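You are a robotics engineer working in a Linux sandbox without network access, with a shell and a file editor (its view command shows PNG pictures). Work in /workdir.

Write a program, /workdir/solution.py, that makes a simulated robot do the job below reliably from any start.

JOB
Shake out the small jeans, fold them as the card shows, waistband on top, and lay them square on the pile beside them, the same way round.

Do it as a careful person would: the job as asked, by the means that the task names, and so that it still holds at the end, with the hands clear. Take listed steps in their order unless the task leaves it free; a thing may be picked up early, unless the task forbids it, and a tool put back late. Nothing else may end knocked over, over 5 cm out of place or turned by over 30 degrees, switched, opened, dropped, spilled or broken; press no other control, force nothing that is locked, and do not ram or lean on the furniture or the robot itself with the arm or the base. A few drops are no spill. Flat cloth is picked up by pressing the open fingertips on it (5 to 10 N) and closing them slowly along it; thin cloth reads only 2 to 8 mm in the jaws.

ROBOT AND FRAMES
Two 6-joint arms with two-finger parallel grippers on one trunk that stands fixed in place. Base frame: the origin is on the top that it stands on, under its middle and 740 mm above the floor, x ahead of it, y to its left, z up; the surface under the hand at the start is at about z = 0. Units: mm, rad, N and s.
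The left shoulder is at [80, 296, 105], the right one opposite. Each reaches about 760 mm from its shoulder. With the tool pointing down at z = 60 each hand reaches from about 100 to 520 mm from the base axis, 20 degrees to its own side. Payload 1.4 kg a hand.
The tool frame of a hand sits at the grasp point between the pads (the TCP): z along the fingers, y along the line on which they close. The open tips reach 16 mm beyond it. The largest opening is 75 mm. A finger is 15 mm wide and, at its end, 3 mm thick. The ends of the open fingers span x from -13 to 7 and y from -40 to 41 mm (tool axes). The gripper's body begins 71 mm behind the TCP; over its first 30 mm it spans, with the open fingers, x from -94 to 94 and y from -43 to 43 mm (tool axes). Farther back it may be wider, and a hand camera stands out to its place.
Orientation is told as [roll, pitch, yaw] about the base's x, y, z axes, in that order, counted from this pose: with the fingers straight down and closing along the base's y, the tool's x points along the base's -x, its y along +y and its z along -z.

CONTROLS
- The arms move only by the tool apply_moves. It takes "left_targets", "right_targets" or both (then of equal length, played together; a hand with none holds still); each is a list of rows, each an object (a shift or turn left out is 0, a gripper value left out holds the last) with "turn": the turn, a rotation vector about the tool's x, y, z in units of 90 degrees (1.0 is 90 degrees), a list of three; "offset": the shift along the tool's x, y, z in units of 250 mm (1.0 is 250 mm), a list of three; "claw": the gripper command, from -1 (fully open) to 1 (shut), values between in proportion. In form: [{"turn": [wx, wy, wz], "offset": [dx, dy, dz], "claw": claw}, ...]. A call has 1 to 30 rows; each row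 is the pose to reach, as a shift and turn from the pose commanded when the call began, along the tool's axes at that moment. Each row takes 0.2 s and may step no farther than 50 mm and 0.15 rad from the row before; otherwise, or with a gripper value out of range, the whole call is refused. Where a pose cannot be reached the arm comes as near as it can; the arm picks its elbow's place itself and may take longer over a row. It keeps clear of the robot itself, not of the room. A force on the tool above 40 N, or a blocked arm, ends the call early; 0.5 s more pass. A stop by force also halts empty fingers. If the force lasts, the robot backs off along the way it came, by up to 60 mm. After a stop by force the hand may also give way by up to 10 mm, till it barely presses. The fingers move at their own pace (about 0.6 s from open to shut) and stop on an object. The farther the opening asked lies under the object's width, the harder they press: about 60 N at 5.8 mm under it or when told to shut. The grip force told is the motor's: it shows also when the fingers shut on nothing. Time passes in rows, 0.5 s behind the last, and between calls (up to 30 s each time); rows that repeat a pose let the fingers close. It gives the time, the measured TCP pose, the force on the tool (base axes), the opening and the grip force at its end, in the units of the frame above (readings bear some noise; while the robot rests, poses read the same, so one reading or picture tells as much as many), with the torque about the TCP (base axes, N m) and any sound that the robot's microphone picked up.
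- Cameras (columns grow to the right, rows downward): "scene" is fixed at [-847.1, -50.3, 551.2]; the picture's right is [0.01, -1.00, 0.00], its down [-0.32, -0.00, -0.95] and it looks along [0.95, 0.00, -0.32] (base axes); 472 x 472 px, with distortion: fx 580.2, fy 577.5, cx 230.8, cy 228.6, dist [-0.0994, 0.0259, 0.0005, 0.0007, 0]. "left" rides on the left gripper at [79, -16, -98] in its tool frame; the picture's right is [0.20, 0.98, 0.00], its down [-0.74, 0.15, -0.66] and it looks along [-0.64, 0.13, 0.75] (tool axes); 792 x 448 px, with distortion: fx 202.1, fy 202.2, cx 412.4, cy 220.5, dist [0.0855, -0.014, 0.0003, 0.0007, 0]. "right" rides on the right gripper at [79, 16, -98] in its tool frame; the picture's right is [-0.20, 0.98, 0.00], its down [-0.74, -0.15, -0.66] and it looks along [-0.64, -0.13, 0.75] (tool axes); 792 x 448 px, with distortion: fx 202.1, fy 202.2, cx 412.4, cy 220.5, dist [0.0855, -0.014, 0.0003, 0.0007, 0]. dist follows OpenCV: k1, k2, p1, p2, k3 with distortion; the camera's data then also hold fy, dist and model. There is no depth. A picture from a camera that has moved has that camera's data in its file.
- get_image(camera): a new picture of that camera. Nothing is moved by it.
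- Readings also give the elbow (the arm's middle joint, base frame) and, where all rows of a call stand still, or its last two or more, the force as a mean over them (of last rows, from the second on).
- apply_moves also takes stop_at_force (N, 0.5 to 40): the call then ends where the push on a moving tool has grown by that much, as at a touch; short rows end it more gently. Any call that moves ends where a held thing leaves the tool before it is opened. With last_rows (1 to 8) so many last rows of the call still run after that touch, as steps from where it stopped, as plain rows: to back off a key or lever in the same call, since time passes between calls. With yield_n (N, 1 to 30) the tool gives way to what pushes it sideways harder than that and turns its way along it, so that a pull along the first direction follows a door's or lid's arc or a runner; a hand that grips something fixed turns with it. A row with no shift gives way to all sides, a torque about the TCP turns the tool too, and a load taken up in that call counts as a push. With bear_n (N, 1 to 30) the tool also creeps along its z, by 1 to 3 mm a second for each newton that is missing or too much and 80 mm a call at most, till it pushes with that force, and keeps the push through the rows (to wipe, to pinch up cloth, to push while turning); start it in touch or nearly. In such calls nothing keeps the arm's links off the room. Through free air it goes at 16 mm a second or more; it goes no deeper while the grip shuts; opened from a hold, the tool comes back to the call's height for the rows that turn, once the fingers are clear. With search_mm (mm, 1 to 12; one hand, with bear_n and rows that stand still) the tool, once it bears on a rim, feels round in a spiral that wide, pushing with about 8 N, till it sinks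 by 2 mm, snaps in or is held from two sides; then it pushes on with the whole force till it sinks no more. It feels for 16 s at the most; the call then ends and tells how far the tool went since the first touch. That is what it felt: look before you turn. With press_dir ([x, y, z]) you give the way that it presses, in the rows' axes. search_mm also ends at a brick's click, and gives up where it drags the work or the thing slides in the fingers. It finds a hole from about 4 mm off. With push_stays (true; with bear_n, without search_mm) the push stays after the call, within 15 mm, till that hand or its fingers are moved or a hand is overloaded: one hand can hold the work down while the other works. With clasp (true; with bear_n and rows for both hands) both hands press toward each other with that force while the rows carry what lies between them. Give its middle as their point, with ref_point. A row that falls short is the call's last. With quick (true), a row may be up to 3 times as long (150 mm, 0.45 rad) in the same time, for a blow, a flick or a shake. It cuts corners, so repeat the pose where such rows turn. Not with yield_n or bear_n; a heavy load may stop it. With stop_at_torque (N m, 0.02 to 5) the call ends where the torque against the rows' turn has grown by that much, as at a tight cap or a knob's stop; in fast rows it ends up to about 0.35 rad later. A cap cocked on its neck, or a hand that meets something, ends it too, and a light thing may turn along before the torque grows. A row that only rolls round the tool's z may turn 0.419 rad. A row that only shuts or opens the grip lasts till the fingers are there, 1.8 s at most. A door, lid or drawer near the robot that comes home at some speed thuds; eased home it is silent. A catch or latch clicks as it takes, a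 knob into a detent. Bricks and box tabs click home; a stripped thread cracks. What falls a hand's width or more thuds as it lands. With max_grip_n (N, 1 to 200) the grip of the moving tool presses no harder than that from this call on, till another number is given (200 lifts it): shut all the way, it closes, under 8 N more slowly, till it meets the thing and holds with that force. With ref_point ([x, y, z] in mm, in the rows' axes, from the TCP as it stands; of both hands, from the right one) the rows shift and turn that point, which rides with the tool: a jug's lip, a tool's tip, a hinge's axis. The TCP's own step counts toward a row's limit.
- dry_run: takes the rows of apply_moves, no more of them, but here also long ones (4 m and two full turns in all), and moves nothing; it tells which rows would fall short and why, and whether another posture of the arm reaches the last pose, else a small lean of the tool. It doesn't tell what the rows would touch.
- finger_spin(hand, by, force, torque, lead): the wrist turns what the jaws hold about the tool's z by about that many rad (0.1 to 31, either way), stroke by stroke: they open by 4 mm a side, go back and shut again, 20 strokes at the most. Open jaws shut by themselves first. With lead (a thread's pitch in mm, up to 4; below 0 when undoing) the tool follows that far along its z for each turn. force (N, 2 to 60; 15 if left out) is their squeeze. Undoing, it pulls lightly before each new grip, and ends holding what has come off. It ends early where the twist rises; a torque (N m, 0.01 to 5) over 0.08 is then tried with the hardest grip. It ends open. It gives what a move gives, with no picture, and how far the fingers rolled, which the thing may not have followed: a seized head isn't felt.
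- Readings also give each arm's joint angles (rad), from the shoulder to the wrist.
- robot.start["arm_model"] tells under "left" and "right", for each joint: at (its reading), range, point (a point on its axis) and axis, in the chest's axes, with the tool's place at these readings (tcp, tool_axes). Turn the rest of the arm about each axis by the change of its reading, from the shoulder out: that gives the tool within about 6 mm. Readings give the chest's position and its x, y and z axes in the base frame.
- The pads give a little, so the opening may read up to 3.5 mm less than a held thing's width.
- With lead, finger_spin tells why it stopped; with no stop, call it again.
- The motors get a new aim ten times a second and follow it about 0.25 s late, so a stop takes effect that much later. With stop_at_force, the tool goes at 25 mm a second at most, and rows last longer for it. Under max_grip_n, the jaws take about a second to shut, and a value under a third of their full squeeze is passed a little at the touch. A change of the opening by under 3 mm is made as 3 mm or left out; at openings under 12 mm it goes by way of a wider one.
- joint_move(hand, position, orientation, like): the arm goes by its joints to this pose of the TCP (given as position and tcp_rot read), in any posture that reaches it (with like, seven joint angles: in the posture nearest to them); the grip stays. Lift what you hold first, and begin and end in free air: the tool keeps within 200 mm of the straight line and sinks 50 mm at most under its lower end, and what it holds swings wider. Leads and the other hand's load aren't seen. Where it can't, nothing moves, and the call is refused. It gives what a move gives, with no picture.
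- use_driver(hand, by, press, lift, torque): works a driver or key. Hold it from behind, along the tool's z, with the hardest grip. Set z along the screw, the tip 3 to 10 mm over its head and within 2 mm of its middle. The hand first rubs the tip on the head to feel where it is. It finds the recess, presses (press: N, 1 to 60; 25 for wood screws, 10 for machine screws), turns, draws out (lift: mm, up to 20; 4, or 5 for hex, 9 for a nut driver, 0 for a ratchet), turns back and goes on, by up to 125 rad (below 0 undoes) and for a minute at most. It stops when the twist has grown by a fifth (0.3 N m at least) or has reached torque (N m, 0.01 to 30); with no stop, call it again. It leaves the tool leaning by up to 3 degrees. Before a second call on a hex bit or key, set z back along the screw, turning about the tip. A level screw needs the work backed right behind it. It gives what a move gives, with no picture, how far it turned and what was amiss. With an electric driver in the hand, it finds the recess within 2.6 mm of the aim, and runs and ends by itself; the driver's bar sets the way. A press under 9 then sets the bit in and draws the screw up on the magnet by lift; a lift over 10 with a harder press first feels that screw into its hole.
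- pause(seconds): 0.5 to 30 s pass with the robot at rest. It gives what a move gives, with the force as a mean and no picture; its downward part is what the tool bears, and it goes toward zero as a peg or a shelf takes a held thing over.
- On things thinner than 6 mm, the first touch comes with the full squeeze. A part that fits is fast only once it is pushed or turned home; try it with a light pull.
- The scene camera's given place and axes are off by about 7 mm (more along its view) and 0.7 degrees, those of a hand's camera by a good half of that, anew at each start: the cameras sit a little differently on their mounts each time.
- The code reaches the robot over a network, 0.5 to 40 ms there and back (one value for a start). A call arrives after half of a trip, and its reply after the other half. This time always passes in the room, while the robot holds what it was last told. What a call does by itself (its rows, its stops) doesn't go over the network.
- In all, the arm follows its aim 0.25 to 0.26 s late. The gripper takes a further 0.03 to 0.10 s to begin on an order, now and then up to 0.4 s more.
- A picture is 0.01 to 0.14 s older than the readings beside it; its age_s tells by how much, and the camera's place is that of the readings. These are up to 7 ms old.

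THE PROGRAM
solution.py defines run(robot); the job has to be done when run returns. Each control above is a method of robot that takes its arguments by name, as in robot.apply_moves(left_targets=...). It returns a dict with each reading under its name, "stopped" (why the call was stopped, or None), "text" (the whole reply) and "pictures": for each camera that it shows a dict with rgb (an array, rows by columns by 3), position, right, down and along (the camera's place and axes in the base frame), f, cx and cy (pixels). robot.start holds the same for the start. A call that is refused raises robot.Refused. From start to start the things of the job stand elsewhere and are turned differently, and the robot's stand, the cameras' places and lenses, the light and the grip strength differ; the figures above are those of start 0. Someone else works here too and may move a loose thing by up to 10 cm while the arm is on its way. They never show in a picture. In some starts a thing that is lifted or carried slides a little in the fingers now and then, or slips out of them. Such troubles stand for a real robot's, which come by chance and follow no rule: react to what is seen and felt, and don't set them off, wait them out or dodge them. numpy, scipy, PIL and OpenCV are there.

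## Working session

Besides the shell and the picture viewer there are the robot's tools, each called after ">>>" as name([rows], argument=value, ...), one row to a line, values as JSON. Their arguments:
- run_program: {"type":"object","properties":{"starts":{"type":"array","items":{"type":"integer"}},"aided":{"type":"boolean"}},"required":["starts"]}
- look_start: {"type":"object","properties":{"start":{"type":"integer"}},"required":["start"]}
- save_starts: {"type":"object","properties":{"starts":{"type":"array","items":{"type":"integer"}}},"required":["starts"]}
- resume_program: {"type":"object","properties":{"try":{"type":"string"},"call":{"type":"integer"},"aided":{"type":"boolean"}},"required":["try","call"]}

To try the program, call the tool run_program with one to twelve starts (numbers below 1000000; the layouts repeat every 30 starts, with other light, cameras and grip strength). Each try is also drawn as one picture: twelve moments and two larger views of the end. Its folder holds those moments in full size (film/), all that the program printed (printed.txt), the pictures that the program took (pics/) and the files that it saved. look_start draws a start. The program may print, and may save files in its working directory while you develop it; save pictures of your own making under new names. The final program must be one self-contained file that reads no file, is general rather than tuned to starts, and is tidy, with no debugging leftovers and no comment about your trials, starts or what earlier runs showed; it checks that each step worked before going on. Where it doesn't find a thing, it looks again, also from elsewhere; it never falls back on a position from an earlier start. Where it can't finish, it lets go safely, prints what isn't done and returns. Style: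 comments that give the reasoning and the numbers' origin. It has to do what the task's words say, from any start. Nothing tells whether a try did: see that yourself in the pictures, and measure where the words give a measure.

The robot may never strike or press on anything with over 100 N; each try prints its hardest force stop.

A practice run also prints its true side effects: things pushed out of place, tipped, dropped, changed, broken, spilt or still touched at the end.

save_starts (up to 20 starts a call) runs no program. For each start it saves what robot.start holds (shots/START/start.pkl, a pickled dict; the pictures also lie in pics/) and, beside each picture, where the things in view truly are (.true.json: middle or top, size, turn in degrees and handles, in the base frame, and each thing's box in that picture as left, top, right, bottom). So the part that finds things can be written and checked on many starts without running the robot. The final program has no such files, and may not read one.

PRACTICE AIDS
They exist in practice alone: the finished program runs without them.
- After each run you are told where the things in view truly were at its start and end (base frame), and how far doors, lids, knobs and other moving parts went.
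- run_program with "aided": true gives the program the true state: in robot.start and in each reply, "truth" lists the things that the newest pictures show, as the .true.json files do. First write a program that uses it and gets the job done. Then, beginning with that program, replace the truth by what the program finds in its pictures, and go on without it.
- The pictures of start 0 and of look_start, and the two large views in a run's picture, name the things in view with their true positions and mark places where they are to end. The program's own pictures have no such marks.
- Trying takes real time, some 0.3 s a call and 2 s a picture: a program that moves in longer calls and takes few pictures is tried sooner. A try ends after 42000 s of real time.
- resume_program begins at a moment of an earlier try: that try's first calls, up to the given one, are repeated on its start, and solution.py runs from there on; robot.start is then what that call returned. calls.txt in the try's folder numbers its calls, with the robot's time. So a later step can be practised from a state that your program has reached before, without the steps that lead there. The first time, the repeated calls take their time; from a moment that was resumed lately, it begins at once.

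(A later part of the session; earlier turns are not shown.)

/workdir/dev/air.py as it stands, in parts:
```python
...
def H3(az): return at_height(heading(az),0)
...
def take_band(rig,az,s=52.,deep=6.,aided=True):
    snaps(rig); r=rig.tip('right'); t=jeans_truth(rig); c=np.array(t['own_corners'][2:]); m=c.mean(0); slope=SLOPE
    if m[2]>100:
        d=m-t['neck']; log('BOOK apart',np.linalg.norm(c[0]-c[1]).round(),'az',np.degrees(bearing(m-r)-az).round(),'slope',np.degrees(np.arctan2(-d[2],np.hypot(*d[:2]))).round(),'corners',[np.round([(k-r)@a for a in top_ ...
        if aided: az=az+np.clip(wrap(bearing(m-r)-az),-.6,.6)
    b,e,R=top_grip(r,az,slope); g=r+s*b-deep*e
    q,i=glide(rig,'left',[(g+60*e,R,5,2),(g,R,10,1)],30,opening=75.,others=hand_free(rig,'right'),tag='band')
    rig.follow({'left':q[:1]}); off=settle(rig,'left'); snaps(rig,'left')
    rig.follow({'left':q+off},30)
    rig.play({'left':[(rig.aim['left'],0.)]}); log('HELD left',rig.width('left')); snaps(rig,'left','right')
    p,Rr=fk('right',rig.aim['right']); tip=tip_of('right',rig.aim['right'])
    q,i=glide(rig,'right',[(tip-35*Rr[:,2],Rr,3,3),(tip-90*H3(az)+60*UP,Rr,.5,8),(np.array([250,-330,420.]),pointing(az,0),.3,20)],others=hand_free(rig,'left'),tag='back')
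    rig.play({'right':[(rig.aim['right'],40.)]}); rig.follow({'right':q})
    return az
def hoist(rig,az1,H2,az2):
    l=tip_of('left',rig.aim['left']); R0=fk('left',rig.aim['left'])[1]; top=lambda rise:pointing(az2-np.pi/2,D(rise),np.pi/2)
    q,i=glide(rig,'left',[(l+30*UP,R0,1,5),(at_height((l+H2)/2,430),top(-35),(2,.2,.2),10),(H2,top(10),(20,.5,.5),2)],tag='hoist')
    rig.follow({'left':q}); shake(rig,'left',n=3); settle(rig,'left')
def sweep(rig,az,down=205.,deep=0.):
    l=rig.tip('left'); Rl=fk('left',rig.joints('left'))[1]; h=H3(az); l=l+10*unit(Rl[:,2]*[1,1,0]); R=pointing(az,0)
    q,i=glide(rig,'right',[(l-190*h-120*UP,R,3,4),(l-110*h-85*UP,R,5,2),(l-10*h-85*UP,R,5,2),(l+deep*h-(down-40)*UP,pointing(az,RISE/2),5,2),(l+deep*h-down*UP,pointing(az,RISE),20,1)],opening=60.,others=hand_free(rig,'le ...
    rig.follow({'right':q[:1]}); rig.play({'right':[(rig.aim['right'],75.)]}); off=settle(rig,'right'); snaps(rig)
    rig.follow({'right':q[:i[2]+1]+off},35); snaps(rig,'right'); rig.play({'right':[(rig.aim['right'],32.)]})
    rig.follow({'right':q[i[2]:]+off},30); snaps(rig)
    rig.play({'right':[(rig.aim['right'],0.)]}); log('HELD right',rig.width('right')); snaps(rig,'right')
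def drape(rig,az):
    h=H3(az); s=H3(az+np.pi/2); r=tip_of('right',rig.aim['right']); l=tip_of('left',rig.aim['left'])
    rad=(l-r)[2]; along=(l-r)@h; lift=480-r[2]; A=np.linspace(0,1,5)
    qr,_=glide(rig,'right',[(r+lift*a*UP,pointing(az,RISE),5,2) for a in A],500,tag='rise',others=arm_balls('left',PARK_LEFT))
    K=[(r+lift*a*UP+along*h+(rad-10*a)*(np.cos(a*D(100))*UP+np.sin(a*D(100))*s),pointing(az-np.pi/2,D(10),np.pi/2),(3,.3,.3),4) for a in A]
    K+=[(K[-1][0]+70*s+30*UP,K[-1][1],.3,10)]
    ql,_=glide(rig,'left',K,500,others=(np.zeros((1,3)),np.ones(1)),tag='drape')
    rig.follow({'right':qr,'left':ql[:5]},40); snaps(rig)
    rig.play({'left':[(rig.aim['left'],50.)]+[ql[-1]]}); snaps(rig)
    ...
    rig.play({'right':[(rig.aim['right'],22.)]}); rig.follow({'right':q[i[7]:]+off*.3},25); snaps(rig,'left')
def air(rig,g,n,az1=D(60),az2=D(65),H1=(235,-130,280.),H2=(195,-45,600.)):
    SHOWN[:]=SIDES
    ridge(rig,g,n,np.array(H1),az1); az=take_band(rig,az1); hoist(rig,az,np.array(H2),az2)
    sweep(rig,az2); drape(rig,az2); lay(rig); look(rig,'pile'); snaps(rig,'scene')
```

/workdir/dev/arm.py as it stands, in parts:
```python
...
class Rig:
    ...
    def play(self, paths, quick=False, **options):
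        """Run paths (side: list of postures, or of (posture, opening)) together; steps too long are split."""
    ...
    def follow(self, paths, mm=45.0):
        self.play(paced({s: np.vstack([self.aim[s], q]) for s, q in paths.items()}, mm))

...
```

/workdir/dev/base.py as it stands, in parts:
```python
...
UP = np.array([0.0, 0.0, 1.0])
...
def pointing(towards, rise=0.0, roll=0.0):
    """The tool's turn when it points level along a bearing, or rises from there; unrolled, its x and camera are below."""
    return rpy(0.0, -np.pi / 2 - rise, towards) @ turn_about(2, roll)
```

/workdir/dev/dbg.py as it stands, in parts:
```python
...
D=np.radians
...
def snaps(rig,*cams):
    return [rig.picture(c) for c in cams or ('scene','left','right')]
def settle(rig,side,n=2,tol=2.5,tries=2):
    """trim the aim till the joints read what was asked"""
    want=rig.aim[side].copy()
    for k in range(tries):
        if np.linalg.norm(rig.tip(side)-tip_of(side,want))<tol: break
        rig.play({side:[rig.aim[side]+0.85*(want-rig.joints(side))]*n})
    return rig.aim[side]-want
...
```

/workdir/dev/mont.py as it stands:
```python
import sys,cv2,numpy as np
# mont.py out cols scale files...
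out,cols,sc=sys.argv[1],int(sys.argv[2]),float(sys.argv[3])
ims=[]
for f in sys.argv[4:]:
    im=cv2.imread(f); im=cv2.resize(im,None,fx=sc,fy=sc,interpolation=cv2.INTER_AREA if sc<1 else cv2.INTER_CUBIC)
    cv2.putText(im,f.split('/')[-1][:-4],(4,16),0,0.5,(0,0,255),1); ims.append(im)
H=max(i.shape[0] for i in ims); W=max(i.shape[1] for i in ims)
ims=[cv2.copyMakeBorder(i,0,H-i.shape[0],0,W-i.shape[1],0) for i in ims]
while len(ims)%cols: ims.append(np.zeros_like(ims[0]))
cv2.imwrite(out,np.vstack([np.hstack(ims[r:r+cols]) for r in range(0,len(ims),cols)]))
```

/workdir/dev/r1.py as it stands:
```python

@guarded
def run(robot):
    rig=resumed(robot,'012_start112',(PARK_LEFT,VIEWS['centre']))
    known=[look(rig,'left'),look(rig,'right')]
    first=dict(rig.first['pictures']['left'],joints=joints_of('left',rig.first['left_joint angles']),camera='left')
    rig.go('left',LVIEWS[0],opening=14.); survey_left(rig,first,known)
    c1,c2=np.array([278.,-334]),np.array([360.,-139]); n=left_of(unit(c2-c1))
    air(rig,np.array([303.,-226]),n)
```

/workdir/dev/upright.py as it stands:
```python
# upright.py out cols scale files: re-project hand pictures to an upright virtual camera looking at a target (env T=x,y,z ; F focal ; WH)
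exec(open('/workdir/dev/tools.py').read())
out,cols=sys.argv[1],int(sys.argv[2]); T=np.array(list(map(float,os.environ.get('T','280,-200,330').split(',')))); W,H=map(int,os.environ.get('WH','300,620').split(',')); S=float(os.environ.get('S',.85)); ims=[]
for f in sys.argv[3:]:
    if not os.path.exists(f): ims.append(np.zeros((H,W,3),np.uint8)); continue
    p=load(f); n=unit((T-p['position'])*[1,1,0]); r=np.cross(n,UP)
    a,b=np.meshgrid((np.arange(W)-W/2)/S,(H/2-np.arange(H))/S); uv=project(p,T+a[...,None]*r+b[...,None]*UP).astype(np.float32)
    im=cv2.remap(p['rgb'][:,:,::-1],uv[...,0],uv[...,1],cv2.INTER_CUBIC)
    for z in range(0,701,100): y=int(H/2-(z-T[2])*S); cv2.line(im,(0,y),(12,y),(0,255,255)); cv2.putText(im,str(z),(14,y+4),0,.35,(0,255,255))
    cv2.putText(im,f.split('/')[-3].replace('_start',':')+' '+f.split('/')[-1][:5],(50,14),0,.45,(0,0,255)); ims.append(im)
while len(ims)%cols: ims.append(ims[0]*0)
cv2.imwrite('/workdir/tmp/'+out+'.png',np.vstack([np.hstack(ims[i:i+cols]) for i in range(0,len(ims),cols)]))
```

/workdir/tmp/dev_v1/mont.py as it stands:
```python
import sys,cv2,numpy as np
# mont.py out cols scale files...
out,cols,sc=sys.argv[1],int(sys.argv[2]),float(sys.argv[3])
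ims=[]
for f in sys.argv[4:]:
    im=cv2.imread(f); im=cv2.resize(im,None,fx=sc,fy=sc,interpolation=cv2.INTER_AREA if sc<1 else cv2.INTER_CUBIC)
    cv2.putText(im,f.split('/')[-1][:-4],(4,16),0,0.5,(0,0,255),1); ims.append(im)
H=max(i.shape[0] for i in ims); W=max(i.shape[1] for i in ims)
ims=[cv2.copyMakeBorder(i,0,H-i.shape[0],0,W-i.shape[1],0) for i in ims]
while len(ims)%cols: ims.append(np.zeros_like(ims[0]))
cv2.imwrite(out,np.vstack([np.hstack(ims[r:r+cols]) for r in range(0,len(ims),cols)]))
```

```bash
cd /workdir/dev; python3 - <<'E'
s=open('air.py').read()
s=s.replace("az1=D(60),az2=D(65),H1=(235,-130,280.),H2=(195,-45,600.)","az1=D(45),az2=D(42),H1=(255,-120,280.),H2=(228,-42,635.)")
s=s.replace("[(tip-35*Rr[:,2],Rr,3,3),(tip-90*H3(az)+60*UP,Rr,.5,8),(np.array([250,-330,420.]),pointing(az,0),.3,20)]","[(tip-30*Rr[:,2],Rr,1,3),(tip-40*H3(az)+50*UP+70*H3(az-np.pi/2),pointing(az-.4,D(-25)),.2,8),(np.array([290,-270,430.]),pointing(D(10),0),.3,20)]")
s=s.replace("[(l-190*h-120*UP,R,3,4),(l-110*h-85*UP,R,5,2),(l-10*h-85*UP,R,5,2),","[(l-110*h-100*UP+110*H3(az-np.pi/2),pointing(az-.5),.2,6),(l-108*h-90*UP,R,(1,10,1),2),(l-10*h-90*UP,R,(3,10,3),2),")
s=s.replace("rig.follow({'right':q[:1]}); rig.play({'right':[(rig.aim['right'],75.)]}); off=settle(rig,'right'); snaps(rig)\n    rig.follow({'right':q[:i[2]+1]+off},35)","rig.opening['right']=75.; rig.follow({'right':q[:i[1]+1]}); off=settle(rig,'right'); snaps(rig)\n    rig.follow({'right':q[i[1]:i[2]+1]+off},35)")
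s=s.replace("(H2,top(10),","(H2,top(20),")
s=s.replace("np.cos(a*D(100))*UP+np.sin(a*D(100))*s),pointing(az-np.pi/2,D(10),np.pi/2)","np.cos(a*D(80))*UP+np.sin(a*D(80))*s),pointing(az-np.pi/2,D(20),np.pi/2)").replace("rad-10*a","rad-25*a").replace("+70*s+30*UP","+50*s+30*UP")
open('air.py','w').write(s)
E
./mk.sh base.py plan.py arm.py vis.py see.py cal.py dbg.py air.py r1.py; cd ..; python3 dev/fake.py 112; cut -c1-330 tmp/fake_start112/log.txt | grep -v pic | sed 's/F \[[^]]*\]//g' | tail -n +9
```

```text
14 move t 21.4 wall 2 | tip [344, -318, 323]  w 14.0 
 plan ridge right 0.9 tip err [0, 0, 0, 0, 0, 0] axes err [[0, 0, 0], [0, 0, 0], [2, 2, 1], [2, 3, 2], [2, 6, 5], [2, 3, 3]]
 plan ready left 1.3 tip err [0] axes err [[2, 27, 27]]
15 move t 25.3 wall 4 | tip [338, -37, 311]  w 75.0 | tip [344, -318, 323]  w 14.0 
16 move t 29.4 wall 4 | tip [338, -37, 311]  w 75.0 | tip [303, -226, 28]  w 70.0 
  hover err [-0.  0. -0.] dq [ 0.  0.  0. -0. -0. -0.]
17 move t 30.5 wall 4 | tip [338, -37, 311]  w 75.0 | tip [285, -231, -7]  w 70.0 
  contact err [-17.6  -4.8 -12.8]
18 move t 32.2 wall 4 | tip [338, -37, 311]  w 75.0 | tip [280, -232, -10]  w 8.0 
HELD 8.0 err [-22.5  -6.2 -16. ]
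19 move t 35.3 wall 4 | tip [338, -37, 311]  w 75.0 | tip [255, -120, 280]  w 8.0 
 plan band left 3.4 tip err [0, 0] axes err [[3, 20, 20], [3, 11, 11]]
23 move t 36.2 wall 4 | tip [308, -67, 275]  w 75.0 | tip [255, -120, 280]  w 8.0 
25 move t 37.1 wall 4 | tip [275, -100, 236]  w 75.0 | tip [255, -120, 280]  w 8.0 
26 move t 37.8 wall 4 | tip [275, -100, 236]  w 8.0 | tip [255, -120, 280]  w 8.0 
HELD left 8.0
 plan back right 0.9 tip err [0, 0, 2] axes err [[2, 2, 3], [6, 9, 8], [17, 20, 23]]
29 move t 38.5 wall 4 | tip [275, -100, 236]  w 8.0 | tip [255, -120, 280]  w 40.0 
30 move t 40.4 wall 4 | tip [275, -100, 236]  w 8.0 | tip [292, -269, 429]  w 40.0 
 plan hoist left 1.4 tip err [0, 0, 0] axes err [[6, 7, 8], [8, 4, 9], [1, 11, 11]]
31 move t 43.7 wall 5 | tip [228, -42, 635]  w 8.0 | tip [292, -269, 429]  w 40.0 
32 move t 47.0 wall 5 | tip [228, -42, 635]  w 8.0 | tip [292, -269, 429]  w 40.0 
 plan sweep right 27.5 tip err [4, 0, 0, 0, 0] axes err [[59, 9, 58], [52, 1, 52], [23, 5, 24], [6, 2, 6], [3, 0, 3]]
33 move t 50.3 wall 5 | tip [228, -42, 635]  w 8.0 | tip [154, -122, 545]  w 75.0 
37 move t 51.6 wall 5 | tip [228, -42, 635]  w 8.0 | tip [227, -56, 545]  w 75.0 
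39 move t 52.3 wall 5 | tip [228, -42, 635]  w 8.0 | tip [227, -56, 545]  w 32.0 
40 move t 53.6 wall 5 | tip [228, -42, 635]  w 8.0 | tip [235, -50, 430]  w 32.0 
44 move t 54.3 wall 5 | tip [228, -42, 635]  w 8.0 | tip [235, -50, 430]  w 8.0 
HELD right 8.0
 plan rise right 0.0 tip err [0, 0, 0, 0, 0] axes err [[2, 0, 2], [1, 0, 1], [0, 0, 0], [0, 0, 0], [1, 0, 1]]
 plan drape left 5.3 tip err [0, 0, 0, 0, 0, 1] axes err [[1, 4, 4], [4, 2, 5], [12, 10, 14], [20, 18, 25], [23, 25, 32], [31, 41, 48]]
46 move t 56.2 wall 6 | tip [116, 82, 511]  w 8.0 | tip [235, -50, 480]  w 8.0 
50 move t 57.5 wall 6 | tip [83, 119, 542]  w 50.0 | tip [235, -50, 480]  w 8.0 
 plan lay right 5.3 tip err [0, 0, 0, 0, 0, 0, 0, 0, 0, 0] axes err [[1, 1, 1], [2, 27, 27], [2, 0, 2], [0, 1, 1], [3, 4, 5], [2, 1, 2], [0, 1, 1], [4, 5, 3], [3, 3, 2], [2, 12, 12]]
54 move t 60.8 wall 7 | tip [83, 119, 542]  w 50.0 | tip [476, -499, 465]  w 8.0 
 watch 0.0 [-1.34  0.49 -0.66 -0.98 -0.51  1.9 ] [ 300. -110.  430.]
55 move t 63.7 wall 8 | tip [314, -232, 364]  w 14.0 | tip [476, -499, 465]  w 8.0 
59 move t 66.0 wall 8 | tip [314, -232, 364]  w 14.0 | tip [575, -400, 300]  w 8.0 
63 move t 68.9 wall 8 | tip [314, -232, 364]  w 14.0 | tip [424, -551, 102]  w 8.0 
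end err [ 0.  0. -0.]
67 move t 69.6 wall 8 | tip [314, -232, 364]  w 14.0 | tip [424, -551, 102]  w 22.0 
68 move t 71.7 wall 8 | tip [314, -232, 364]  w 14.0 | tip [335, -463, 212]  w 22.0 
70 move t 74.2 wall 8 | tip [314, -232, 364]  w 14.0 | tip [536, -503, 359]  w 14.0 
```

>>> resume_program(try="012_start112", call=29, aided=true)

```text
start 112: the program ran to its end; ended at 159 s after 65 calls; force stops 0; side effects: kid jeans is still touched; picture: runs/016_start112/film.png
truly, at the start (base frame, mm): small jeans middle [228.0, -111.0, 19.0], its own corners (two of the hem, then the upper outer ends) [[234.0, -402.0, 10.0], [323.0, -138.0, 5.0], [312.0, -142.0, 8.0], [219.0, -70.0, 2.0]], the middle of its top edge [301.0, -47.0, 3.0], 39% lying open; folded small jeans middle [494.0, -481.0, 64.0], turned -45.0 degrees; folded small jeans middle [484.0, -484.0, 39.0], turned -44.0 degrees; jeans folding card middle [532.0, -91.0, 133.0], turned -49.0 degrees; folded small jeans middle [495.0, -481.0, 13.0], turned -46.0 degrees
truly, at the end (base frame, mm): small jeans middle [509.0, -433.0, 245.0], its own corners (two of the hem, then the upper outer ends) [[531.0, -444.0, 87.0], [453.0, -553.0, 83.0], [564.0, -323.0, 218.0], [493.0, -361.0, 217.0]], the middle of its top edge [474.0, -296.0, 231.0], 16% lying open; folded small jeans middle [494.0, -481.0, 64.0], turned -45.0 degrees; folded small jeans middle [484.0, -484.0, 39.0], turned -44.0 degrees; folded small jeans middle [495.0, -481.0, 13.0], turned -46.0 degrees; jeans folding card middle [532.0, -91.0, 133.0], turned -49.0 degrees
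crash
```

```bash
cd /workdir; cut -c1-230 runs/016_start112/log.txt | grep -v "pic left\|pic right"; ls runs/016_start112/pics/*.png | xargs -n1 basename | tr '\n' ' '
```

```text
1 move t 71.5 wall 1 | tip [249, -99, 322] F [-0.2, -0.6, -0.8] w 14.2 
3 move t 73.6 wall 4 | tip [344, -318, 323] F [0.6, 0.6, 0.9] w 14.2 
5 move t 78.6 wall 8 | tip [344, -318, 322] F [0.3, -0.1, -0.1] w 14.2 
6 move t 79.4 wall 9 | tip [344, -318, 322] F [0.4, 0.3, -0.2] w 14.2 
8 move t 80.8 wall 11 | tip [344, -318, 322] F [0.2, 1.0, -0.6] w 14.2 
10 move t 83.8 wall 14 | tip [344, -318, 322] F [0.1, -1.3, -1.0] w 14.2 
12 move t 88.2 wall 18 | tip [344, -318, 322] F [-1.1, 1.0, 0.3] w 14.2 
calibration left 512 2.23 [ 0.   0.3 -0.6  0.   0.8  1.3] [-10.4   4.6   3.7] [-8.4  2.7  4.6] [ 2.  -0.9 -1.2  0.1  0.2  0.1]
14 move t 96.8 wall 29 | tip [344, -318, 322] F [-0.1, 0.1, -0.3] w 14.2 
 plan ridge right 0.9 tip err [0, 0, 0, 0, 0, 0] axes err [[0, 0, 0], [0, 0, 0], [2, 2, 1], [2, 3, 2], [2, 6, 5], [2, 3, 3]]
 plan ready left 1.4 tip err [0] axes err [[2, 27, 27]]
15 move t 101.5 wall 33 | tip [340, -35, 314] F [2.9, -1.5, 1.1] w 74.9 | tip [344, -318, 322] F [0.4, -0.2, 0.0] w 14.2 
16 move t 105.6 wall 41 | tip [340, -35, 314] F [0.4, -0.3, 0.7] w 74.9 | tip [303, -227, 30] F [-0.6, 0.5, 1.2] w 70.3 
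  hover err [-0.4 -1.   1.7] dq [-0.2 -0.8  0.3  0.1 -0.  -0.1]
17 move t 106.8 wall 59 | tip [340, -35, 314] F [-0.7, 0.2, 0.7] w 74.9 | tip [301, -227, 8] F [-1.6, 1.4, 6.7] w 70.3 
  contact err [-2.3 -1.3  1.8]
18 move t 108.5 wall 88 | tip [340, -35, 314] F [-0.3, -0.3, 1.4] w 74.9 | tip [306, -221, 8] F [-0.4, -0.5, 8.1] w 5.6 
HELD 5.6 err [2.7 4.9 2. ]
19 move t 111.7 wall 138 | tip [340, -35, 314] F [0.9, -0.3, 0.4] w 74.9 | tip [255, -124, 271] F [0.3, -0.4, -2.0] w 5.6 
20 pic scene {'top_z': 299, 'own_corners': [[262, -60, 2], [225, -117, 2], [334, -104, 208], [299, -90, 207]], 'neck': [268, -108, 288]}
BOOK apart 39.0 az -24.0 slope 57.0 corners [[91.0, 14.0], [85.0, 1.0], [0.0, 27.0]]
 plan band left 15.2 tip err [1, 0] axes err [[11, 39, 40], [3, 28, 28]]
23 move t 113.2 wall 163 | tip [323, -96, 270] F [-0.6, 1.1, -1.2] w 74.9 | tip [254, -124, 271] F [0.7, 0.3, -1.8] w 5.6 
24 move t 114.2 wall 176 | tip [323, -99, 265] F [0.3, 0.2, 0.2] w 74.9 | tip [254, -124, 271] F [0.5, 0.0, -1.7] w 5.6 
26 move t 115.5 wall 196 | tip [282, -115, 226] F [1.7, -1.7, 1.4] w 74.9 | tip [254, -124, 271] F [0.2, 0.2, -1.2] w 5.6 
27 move t 117.2 wall 224 | tip [281, -115, 223] F [0.4, -0.4, 1.7] w 5.9 | tip [254, -124, 271] F [-0.2, -0.5, -1.9] w 5.6 
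HELD left 5.9
 plan back right 1.3 tip err [0, 0, 1] axes err [[5, 3, 5], [19, 22, 17], [19, 20, 27]]
30 move t 118.8 wall 251 | tip [281, -115, 223] F [-0.3, -0.8, 0.5] w 5.9 | tip [254, -122, 275] F [0.5, 0.4, -1.1] w 39.6 
31 move t 121.0 wall 284 | tip [281, -115, 223] F [0.1, -0.8, 0.6] w 5.9 | tip [291, -267, 427] F [-0.8, -0.1, -1.1] w 39.6 
 plan hoist left 1.4 tip err [0, 0, 0] axes err [[7, 4, 8], [8, 3, 9], [1, 12, 12]]
32 move t 124.6 wall 343 | tip [230, -57, 607] F [0.6, 0.2, -2.9] w 5.9 | tip [290, -268, 427] F [-0.4, 0.1, -1.2] w 39.6 
33 move t 128.5 wall 402 | tip [226, -50, 621] F [0.6, 0.7, -4.3] w 5.9 | tip [290, -268, 427] F [-1.0, -0.9, -1.0] w 39.6 
34 move t 129.5 wall 418 | tip [229, -50, 626] F [-0.6, -1.1, -0.3] w 5.9 | tip [290, -268, 427] F [-0.7, -0.3, -0.5] w 39.6 
35 move t 130.4 wall 432 | tip [229, -44, 631] F [-0.5, 0.7, -3.1] w 5.9 | tip [290, -268, 427] F [-0.3, 0.1, -0.4] w 39.6 
 plan sweep right 31.2 tip err [3, 0, 0, 0, 0] axes err [[63, 18, 60], [54, 2, 54], [23, 5, 24], [6, 2, 6], [3, 0, 3]]
36 move t 134.2 wall 493 | tip [229, -44, 631] F [-0.6, -0.6, -2.9] w 5.9 | tip [153, -121, 539] F [1.1, -0.2, -1.2] w 74.6 
37 move t 135.2 wall 508 | tip [229, -44, 631] F [-0.9, -0.3, -2.2] w 5.9 | tip [154, -123, 541] F [-0.1, -0.1, -0.3] w 74.6 
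38 pic scene {'top_z': 633, 'own_corners': [[215, -32, 23], [263, -136, 73], [239, -21, 615], [224, -42, 615]], 'neck': [146, -74, 606]}
41 move t 137.0 wall 537 | tip [232, -33, 637] F [1.0, -0.1, 0.2] w 5.9 | tip [226, -64, 547] F [-1.9, -0.7, -1.6] w 74.6 
43 move t 138.4 wall 559 | tip [232, -34, 636] F [0.0, -0.5, -1.0] w 5.9 | tip [230, -61, 543] F [-0.5, 0.5, -0.4] w 30.7 
44 move t 139.8 wall 579 | tip [232, -34, 636] F [1.1, -0.5, -1.2] w 5.9 | tip [236, -55, 431] F [0.6, 0.3, 0.4] w 30.7 
45 pic scene {'top_z': 639, 'own_corners': [[227, -21, 29], [288, -109, 80], [243, -10, 620], [229, -31, 621]], 'neck': [151, -65, 612]}
48 move t 141.7 wall 610 | tip [232, -34, 636] F [1.1, 0.3, -2.0] w 5.9 | tip [236, -55, 429] F [0.2, 0.2, 0.8] w 4.3 
HELD right 4.3
 plan rise right 0.0 tip err [0, 0, 0, 0, 0] axes err [[2, 0, 2], [1, 0, 1], [0, 0, 0], [0, 0, 0], [1, 0, 1]]
 plan drape left 5.3 tip err [0, 0, 0, 0, 0, 1] axes err [[1, 1, 1], [2, 6, 6], [9, 12, 15], [17, 21, 25], [21, 27, 32], [30, 44, 47]]
50 move t 144.3 wall 659 | tip [120, 88, 502] F [4.0, -3.3, -0.1] w 5.9 | tip [238, -42, 456] F [-1.5, 1.6, -3.5] w 4.3 
51 pic scene {'top_z': 520, 'own_corners': [[220, -11, 56], [284, -88, 111], [146, 106, 479], [126, 89, 480]], 'neck': [54, 69, 453]}
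54 move t 146.2 wall 692 | tip [82, 135, 544] F [0.1, 0.7, -0.4] w 50.5 | tip [240, -43, 455] F [-0.2, -0.1, -4.0] w 4.3 
55 pic scene {'top_z': 504, 'own_corners': [[221, -11, 56], [283, -84, 108], [144, -43, 291], [151, -96, 313]], 'neck': [116, -126, 326]}
 plan lay right 5.3 tip err [0, 0, 0, 0, 0, 0, 0, 0, 0, 0] axes err [[1, 1, 1], [2, 27, 27], [2, 0, 2], [0, 1, 1], [3, 4, 5], [2, 1, 2], [0, 1, 1], [4, 5, 3], [3, 3, 2], [2, 12, 12]]
58 move t 151.3 wall 772 | tip [81, 136, 544] F [0.6, -0.6, 0.4] w 50.5 | tip [486, -500, 437] F [-1.2, 0.1, -3.4] w 4.3 
 watch 0.0 [-1.32  0.52 -0.68 -0.98 -0.51  1.89] [ 300. -110.  430.]
59 move t 154.9 wall 817 | tip [311, -233, 364] F [-1.0, -0.9, 0.5] w 14.5 | tip [486, -500, 437] F [0.1, 0.5, -2.4] w 4.3 
60 move t 155.8 wall 829 | tip [311, -233, 364] F [-0.5, 2.9, -1.1] w 14.5 | tip [480, -499, 460] F [0.3, 0.7, -3.5] w 4.3 
61 move t 156.8 wall 841 | tip [311, -233, 364] F [-1.0, 1.9, -1.4] w 14.5 | tip [476, -500, 466] F [-0.1, -0.9, -2.6] w 4.3 
62 pic scene {'top_z': 509, 'own_corners': [[528, -438, 82], [449, -549, 116], [511, -383, 313], [439, -422, 312]], 'neck': [420, -356, 325]}
65 move t 158.7 wall 870 | tip [311, -233, 364] F [-0.5, 1.7, -0.5] w 14.5 | tip [529, -442, 368] F [-1.1, -1.2, -2.1] w 4.3  right hand out of reach, approached as far as the arm can: row 6 (row 6: the arm would meet the other ar
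Traceback (most recent call last):
  File "solution.py", line 722, in run
    try: f(robot)
         ~^^^^^^^
  File "solution.py", line 871, in run
    air(rig,np.array([303.,-226]),n)
    ~~~^^^^^^^^^^^^^^^^^^^^^^^^^^^^^
  File "solution.py", line 862, in air
    sweep(rig,az2); drape(rig,az2); lay(rig); look(rig,'pile'); snaps(rig,'scene')
                                    ~~~^^^^^
  File "solution.py", line 855, in lay
    rig.follow({'right':q[i[2]:i[4]+1]+off},25); snaps(rig)
    ~~~~~~~~~~^^^^^^^^^^^^^^^^^^^^^^^^^^^^^^^^^
  File "solution.py", line 412, in follow
    self.play(paced({s: np.vstack([self.aim[s], q]) for s, q in paths.items()}, mm))
    ~~~~~~~~~^^^^^^^^^^^^^^^^^^^^^^^^^^^^^^^^^^^^^^^^^^^^^^^^^^^^^^^^^^^^^^^^^^^^^^^
  File "solution.py", line 409, in play
    raise Trouble(fault)
<run_path>.Trouble: a pose was out of reach

039_right.png 041_right.png 043_right.png 047_left.png 049_left.png 052_left.png 054_left.png 064_scene.png 065_left.png 066_right.png 069_left.png 072_left.png 073_right.png 084_scene.png 085_left.png 086_right.png 088_right.png 091_scene.png 092_left.png 093_right.png 095_right.png 097_scene.png 098_left.png 099_right.png 101_scene.png 102_left.png 103_right.png 109_scene.png 110_left.png 111_right.png 
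```

```bash
cd /workdir
P=runs/016_start112/pics; python3 dev/mont.py tmp/a.png 3 0.8 $P/065_left.png $P/069_left.png $P/072_left.png $P/086_right.png $P/088_right.png $P/093_right.png $P/085_left.png $P/092_left.png $P/095_right.png $P/098_left.png $P/102_left.png $P/110_left.png; T=228,-42,330 python3 dev/upright.py b 5 $P/084_scene.png $P/091_scene.png $P/097_scene.png $P/101_scene.png $P/064_scene.png
```

```text
(no output)
```

View /workdir/tmp/a.png

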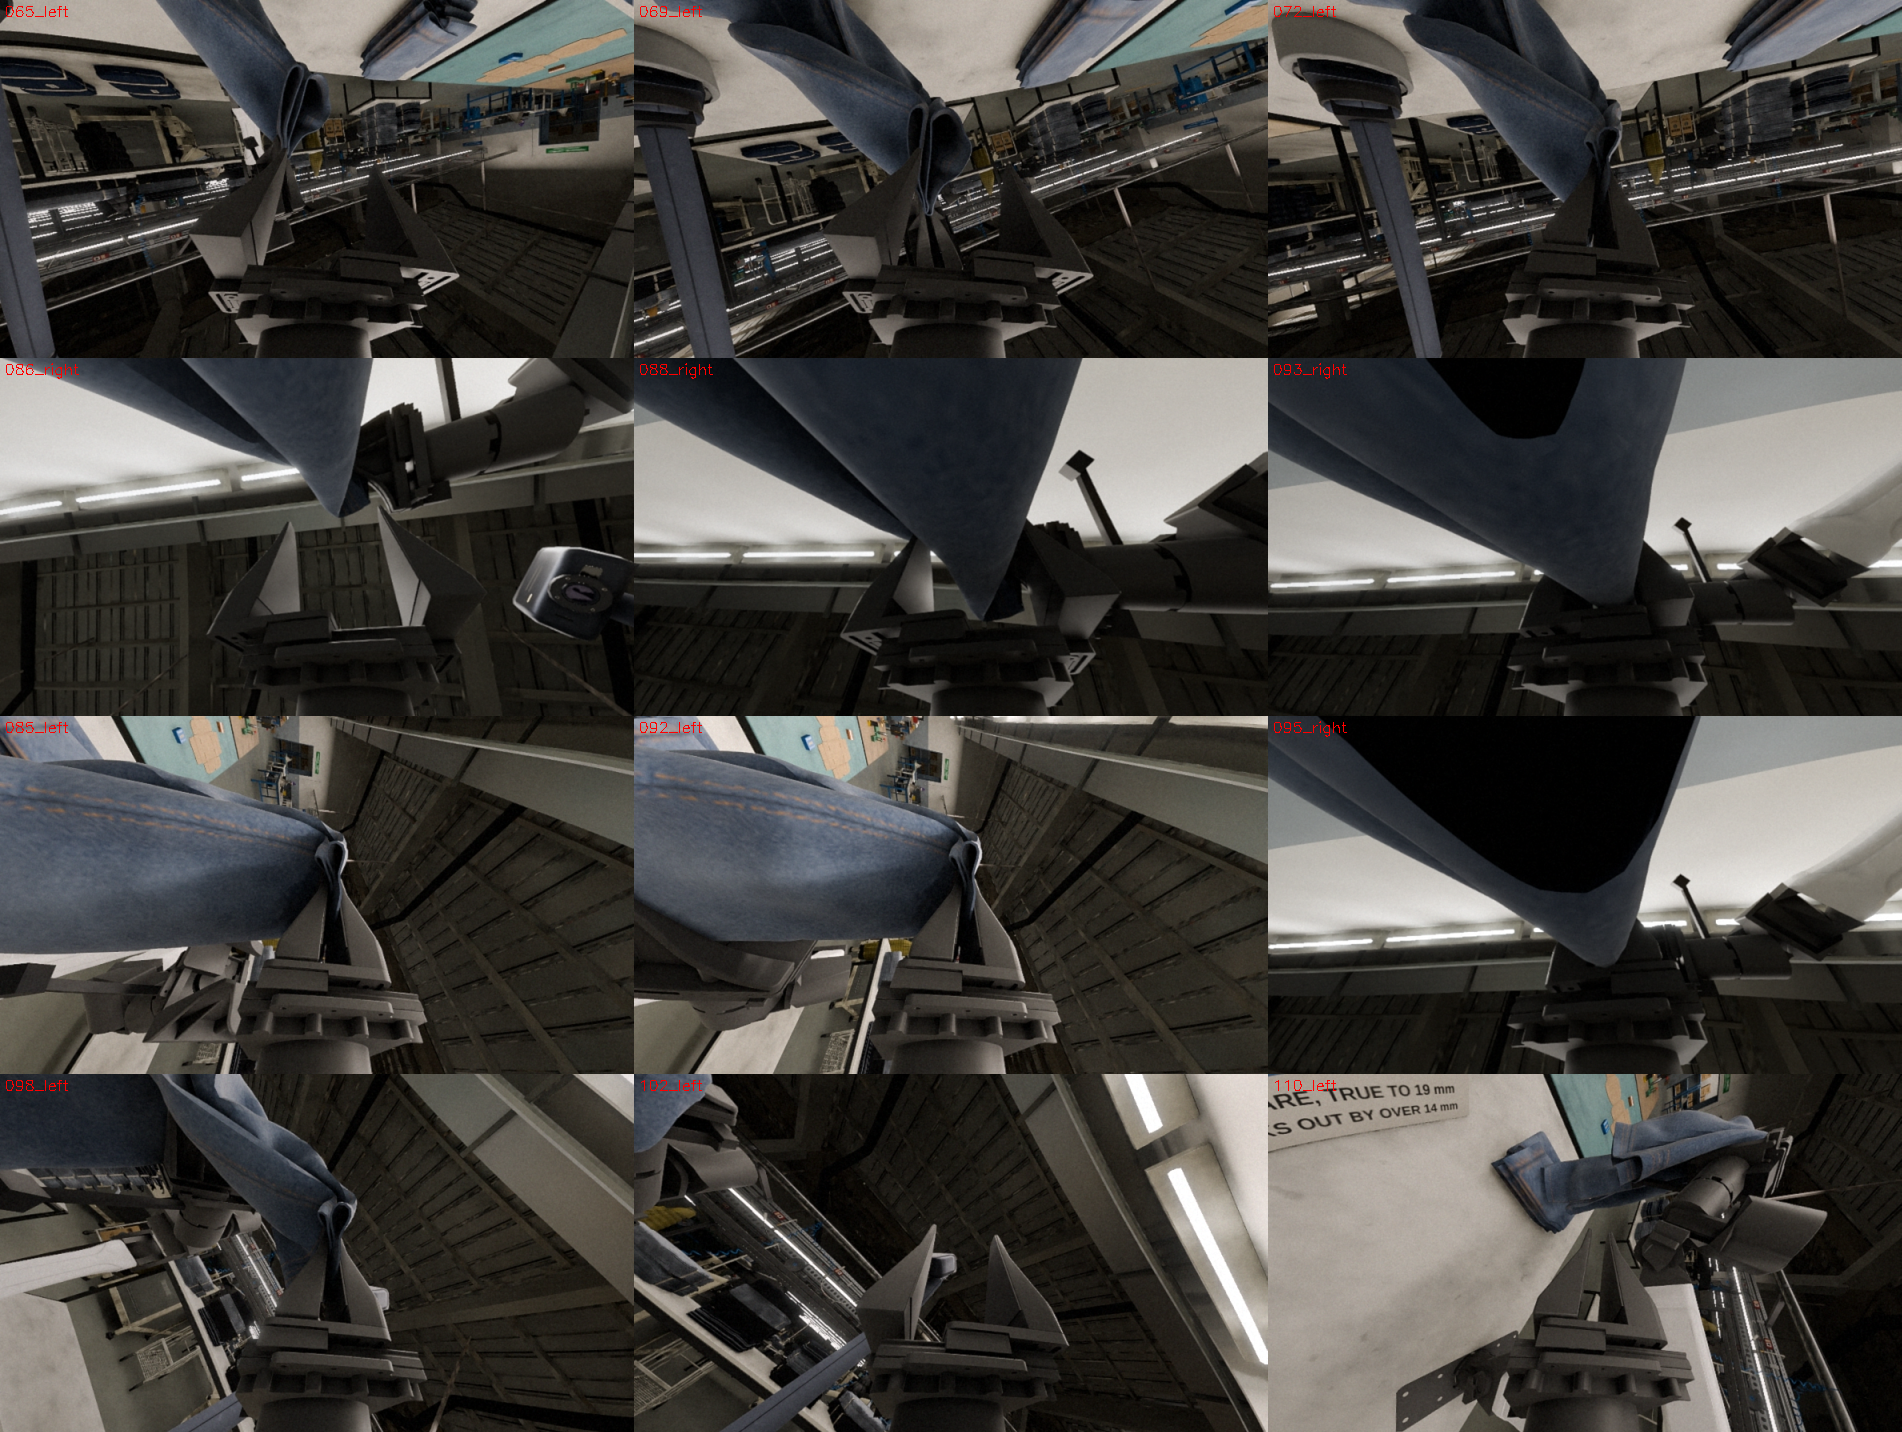

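View /workdir/tmp/b.png

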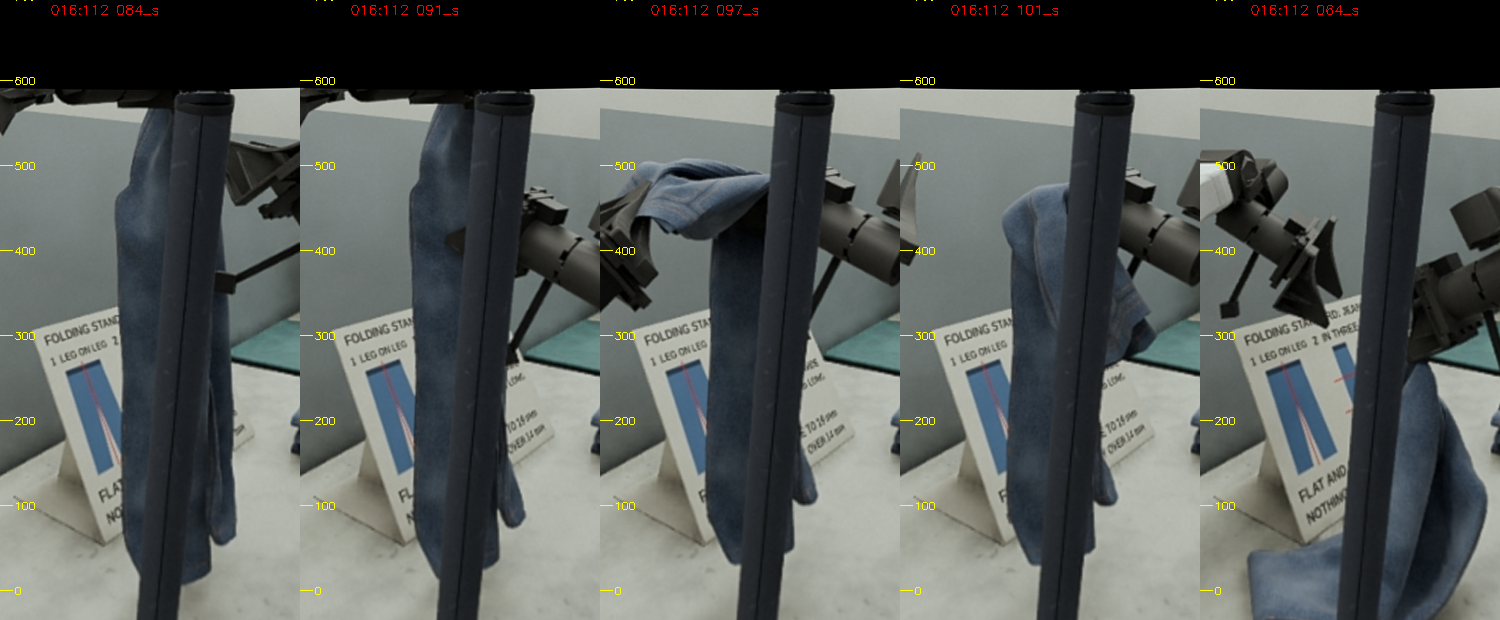

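```bash
cd /workdir; P=runs/016_start112/pics; T=470,-480,300 S=1.3 WH=500,680 python3 dev/upright.py b 2 $P/110_left.png $P/109_scene.png; ls runs/016_start112/film; python3 - <<'E'
import cv2,numpy as np
a=cv2.imread('/workdir/runs/016_start112/film.png'); b=cv2.imread('/workdir/tmp/b.png'); a=a[600:]; 
b=cv2.copyMakeBorder(b,0,0,0,a.shape[1]-b.shape[1],0); cv2.imwrite('/workdir/tmp/a.png',np.vstack([b,a]))
E
grep "pic scene" runs/012_start*/log.txt | awk -F: '{c[$1]++; if(c[$1]<=2) print}' | cut -c6-200
```

```text
00_70s.png
01_79s.png
02_97s.png
03_106s.png
04_112s.png
05_119s.png
06_129s.png
07_140s.png
08_144s.png
09_146s.png
10_157s.png
11_159s.png
012_start112/log.txt:23 pic scene {'top_z': 663, 'own_corners': [[209, -50, 2], [152, -70, 47], [211, -76, 624], [267, -58, 507]], 'neck': [272, -82, 516]}
012_start112/log.txt:25 pic scene {'top_z': 173, 'own_corners': [[225, -57, 2], [160, -85, 1], [266, -241, 133], [326, -113, 26]], 'neck': [312, -184, 33]}
012_start144/log.txt:23 pic scene {'top_z': 656, 'own_corners': [[157, -144, 5], [122, -16, 46], [182, -72, 654], [233, -103, 457]], 'neck': [213, -109, 538]}
012_start144/log.txt:25 pic scene {'top_z': 170, 'own_corners': [[163, -148, 7], [128, -20, 1], [215, -241, 168], [244, -176, 7]], 'neck': [279, -212, 66]}
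012_start175/log.txt:23 pic scene {'top_z': 662, 'own_corners': [[188, -116, 5], [127, -76, 53], [184, -71, 655], [254, -83, 470]], 'neck': [229, -96, 545]}
012_start175/log.txt:25 pic scene {'top_z': 175, 'own_corners': [[192, -108, 8], [132, -45, 7], [216, -243, 172], [226, -185, 2]], 'neck': [269, -225, 61]}
012_start190/log.txt:23 pic scene {'top_z': 664, 'own_corners': [[157, -98, 4], [142, -18, 53], [180, -67, 657], [236, -103, 466]], 'neck': [207, -108, 542]}
012_start190/log.txt:25 pic scene {'top_z': 201, 'own_corners': [[160, -104, 8], [133, -28, 1], [367, -155, 195], [345, -128, 4]], 'neck': [385, -157, 72]}
012_start210/log.txt:24 pic scene {'top_z': 660, 'own_corners': [[170, -111, 5], [129, -68, 49], [185, -69, 654], [252, -102, 470]], 'neck': [215, -107, 538]}
012_start210/log.txt:26 pic scene {'top_z': 207, 'own_corners': [[177, -103, 8], [143, -43, 2], [368, -159, 200], [377, -120, 12]], 'neck': [365, -165, 75]}
012_start248/log.txt:23 pic scene {'top_z': 669, 'own_corners': [[152, -94, 2], [140, -30, 50], [175, -71, 662], [219, -114, 469]], 'neck': [199, -114, 548]}
012_start248/log.txt:25 pic scene {'top_z': 197, 'own_corners': [[160, -102, 6], [129, -34, 5], [377, -192, 195], [335, -167, 3]], 'neck': [375, -201, 70]}
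012_start282/log.txt:22 pic scene {'top_z': 665, 'own_corners': [[165, -104, 4], [137, -71, 49], [182, -69, 657], [229, -108, 472]], 'neck': [199, -107, 540]}
012_start282/log.txt:24 pic scene {'top_z': 197, 'own_corners': [[169, -101, 7], [145, -52, 2], [376, -191, 193], [368, -156, 8]], 'neck': [341, -188, 72]}
012_start318/log.txt:24 pic scene {'top_z': 660, 'own_corners': [[167, -102, 2], [135, -48, 46], [180, -76, 643], [245, -72, 473]], 'neck': [225, -99, 531]}
012_start318/log.txt:26 pic scene {'top_z': 205, 'own_corners': [[175, -108, 6], [118, -59, 13], [373, -168, 190], [359, -103, 20]], 'neck': [364, -162, 64]}
012_start352/log.txt:22 pic scene {'top_z': 661, 'own_corners': [[176, -81, 2], [141, -62, 48], [189, -76, 644], [248, -87, 478]], 'neck': [214, -110, 525]}
012_start352/log.txt:24 pic scene {'top_z': 199, 'own_corners': [[182, -86, 3], [156, -54, 2], [364, -166, 183], [382, -128, 16]], 'neck': [380, -171, 58]}
012_start42/log.txt:41 pic scene {'top_z': 669, 'own_corners': [[134, 71, 119], [108, 58, 219], [181, 115, 587], [142, 115, 488]], 'neck': [162, 110, 584]}
012_start42/log.txt:43 pic scene {'top_z': 255, 'own_corners': [[224, -30, 13], [259, -185, 1], [379, -311, 158], [331, -239, 65]], 'neck': [346, -264, 153]}
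012_start78/log.txt:24 pic scene {'top_z': 664, 'own_corners': [[148, -98, 2], [139, 27, 38], [197, -90, 627], [260, -124, 491]], 'neck': [253, -119, 519]}
012_start78/log.txt:26 pic scene {'top_z': 177, 'own_corners': [[139, -118, 5], [134, 9, 2], [254, -240, 135], [326, -165, 9]], 'neck': [300, -193, 36]}
```

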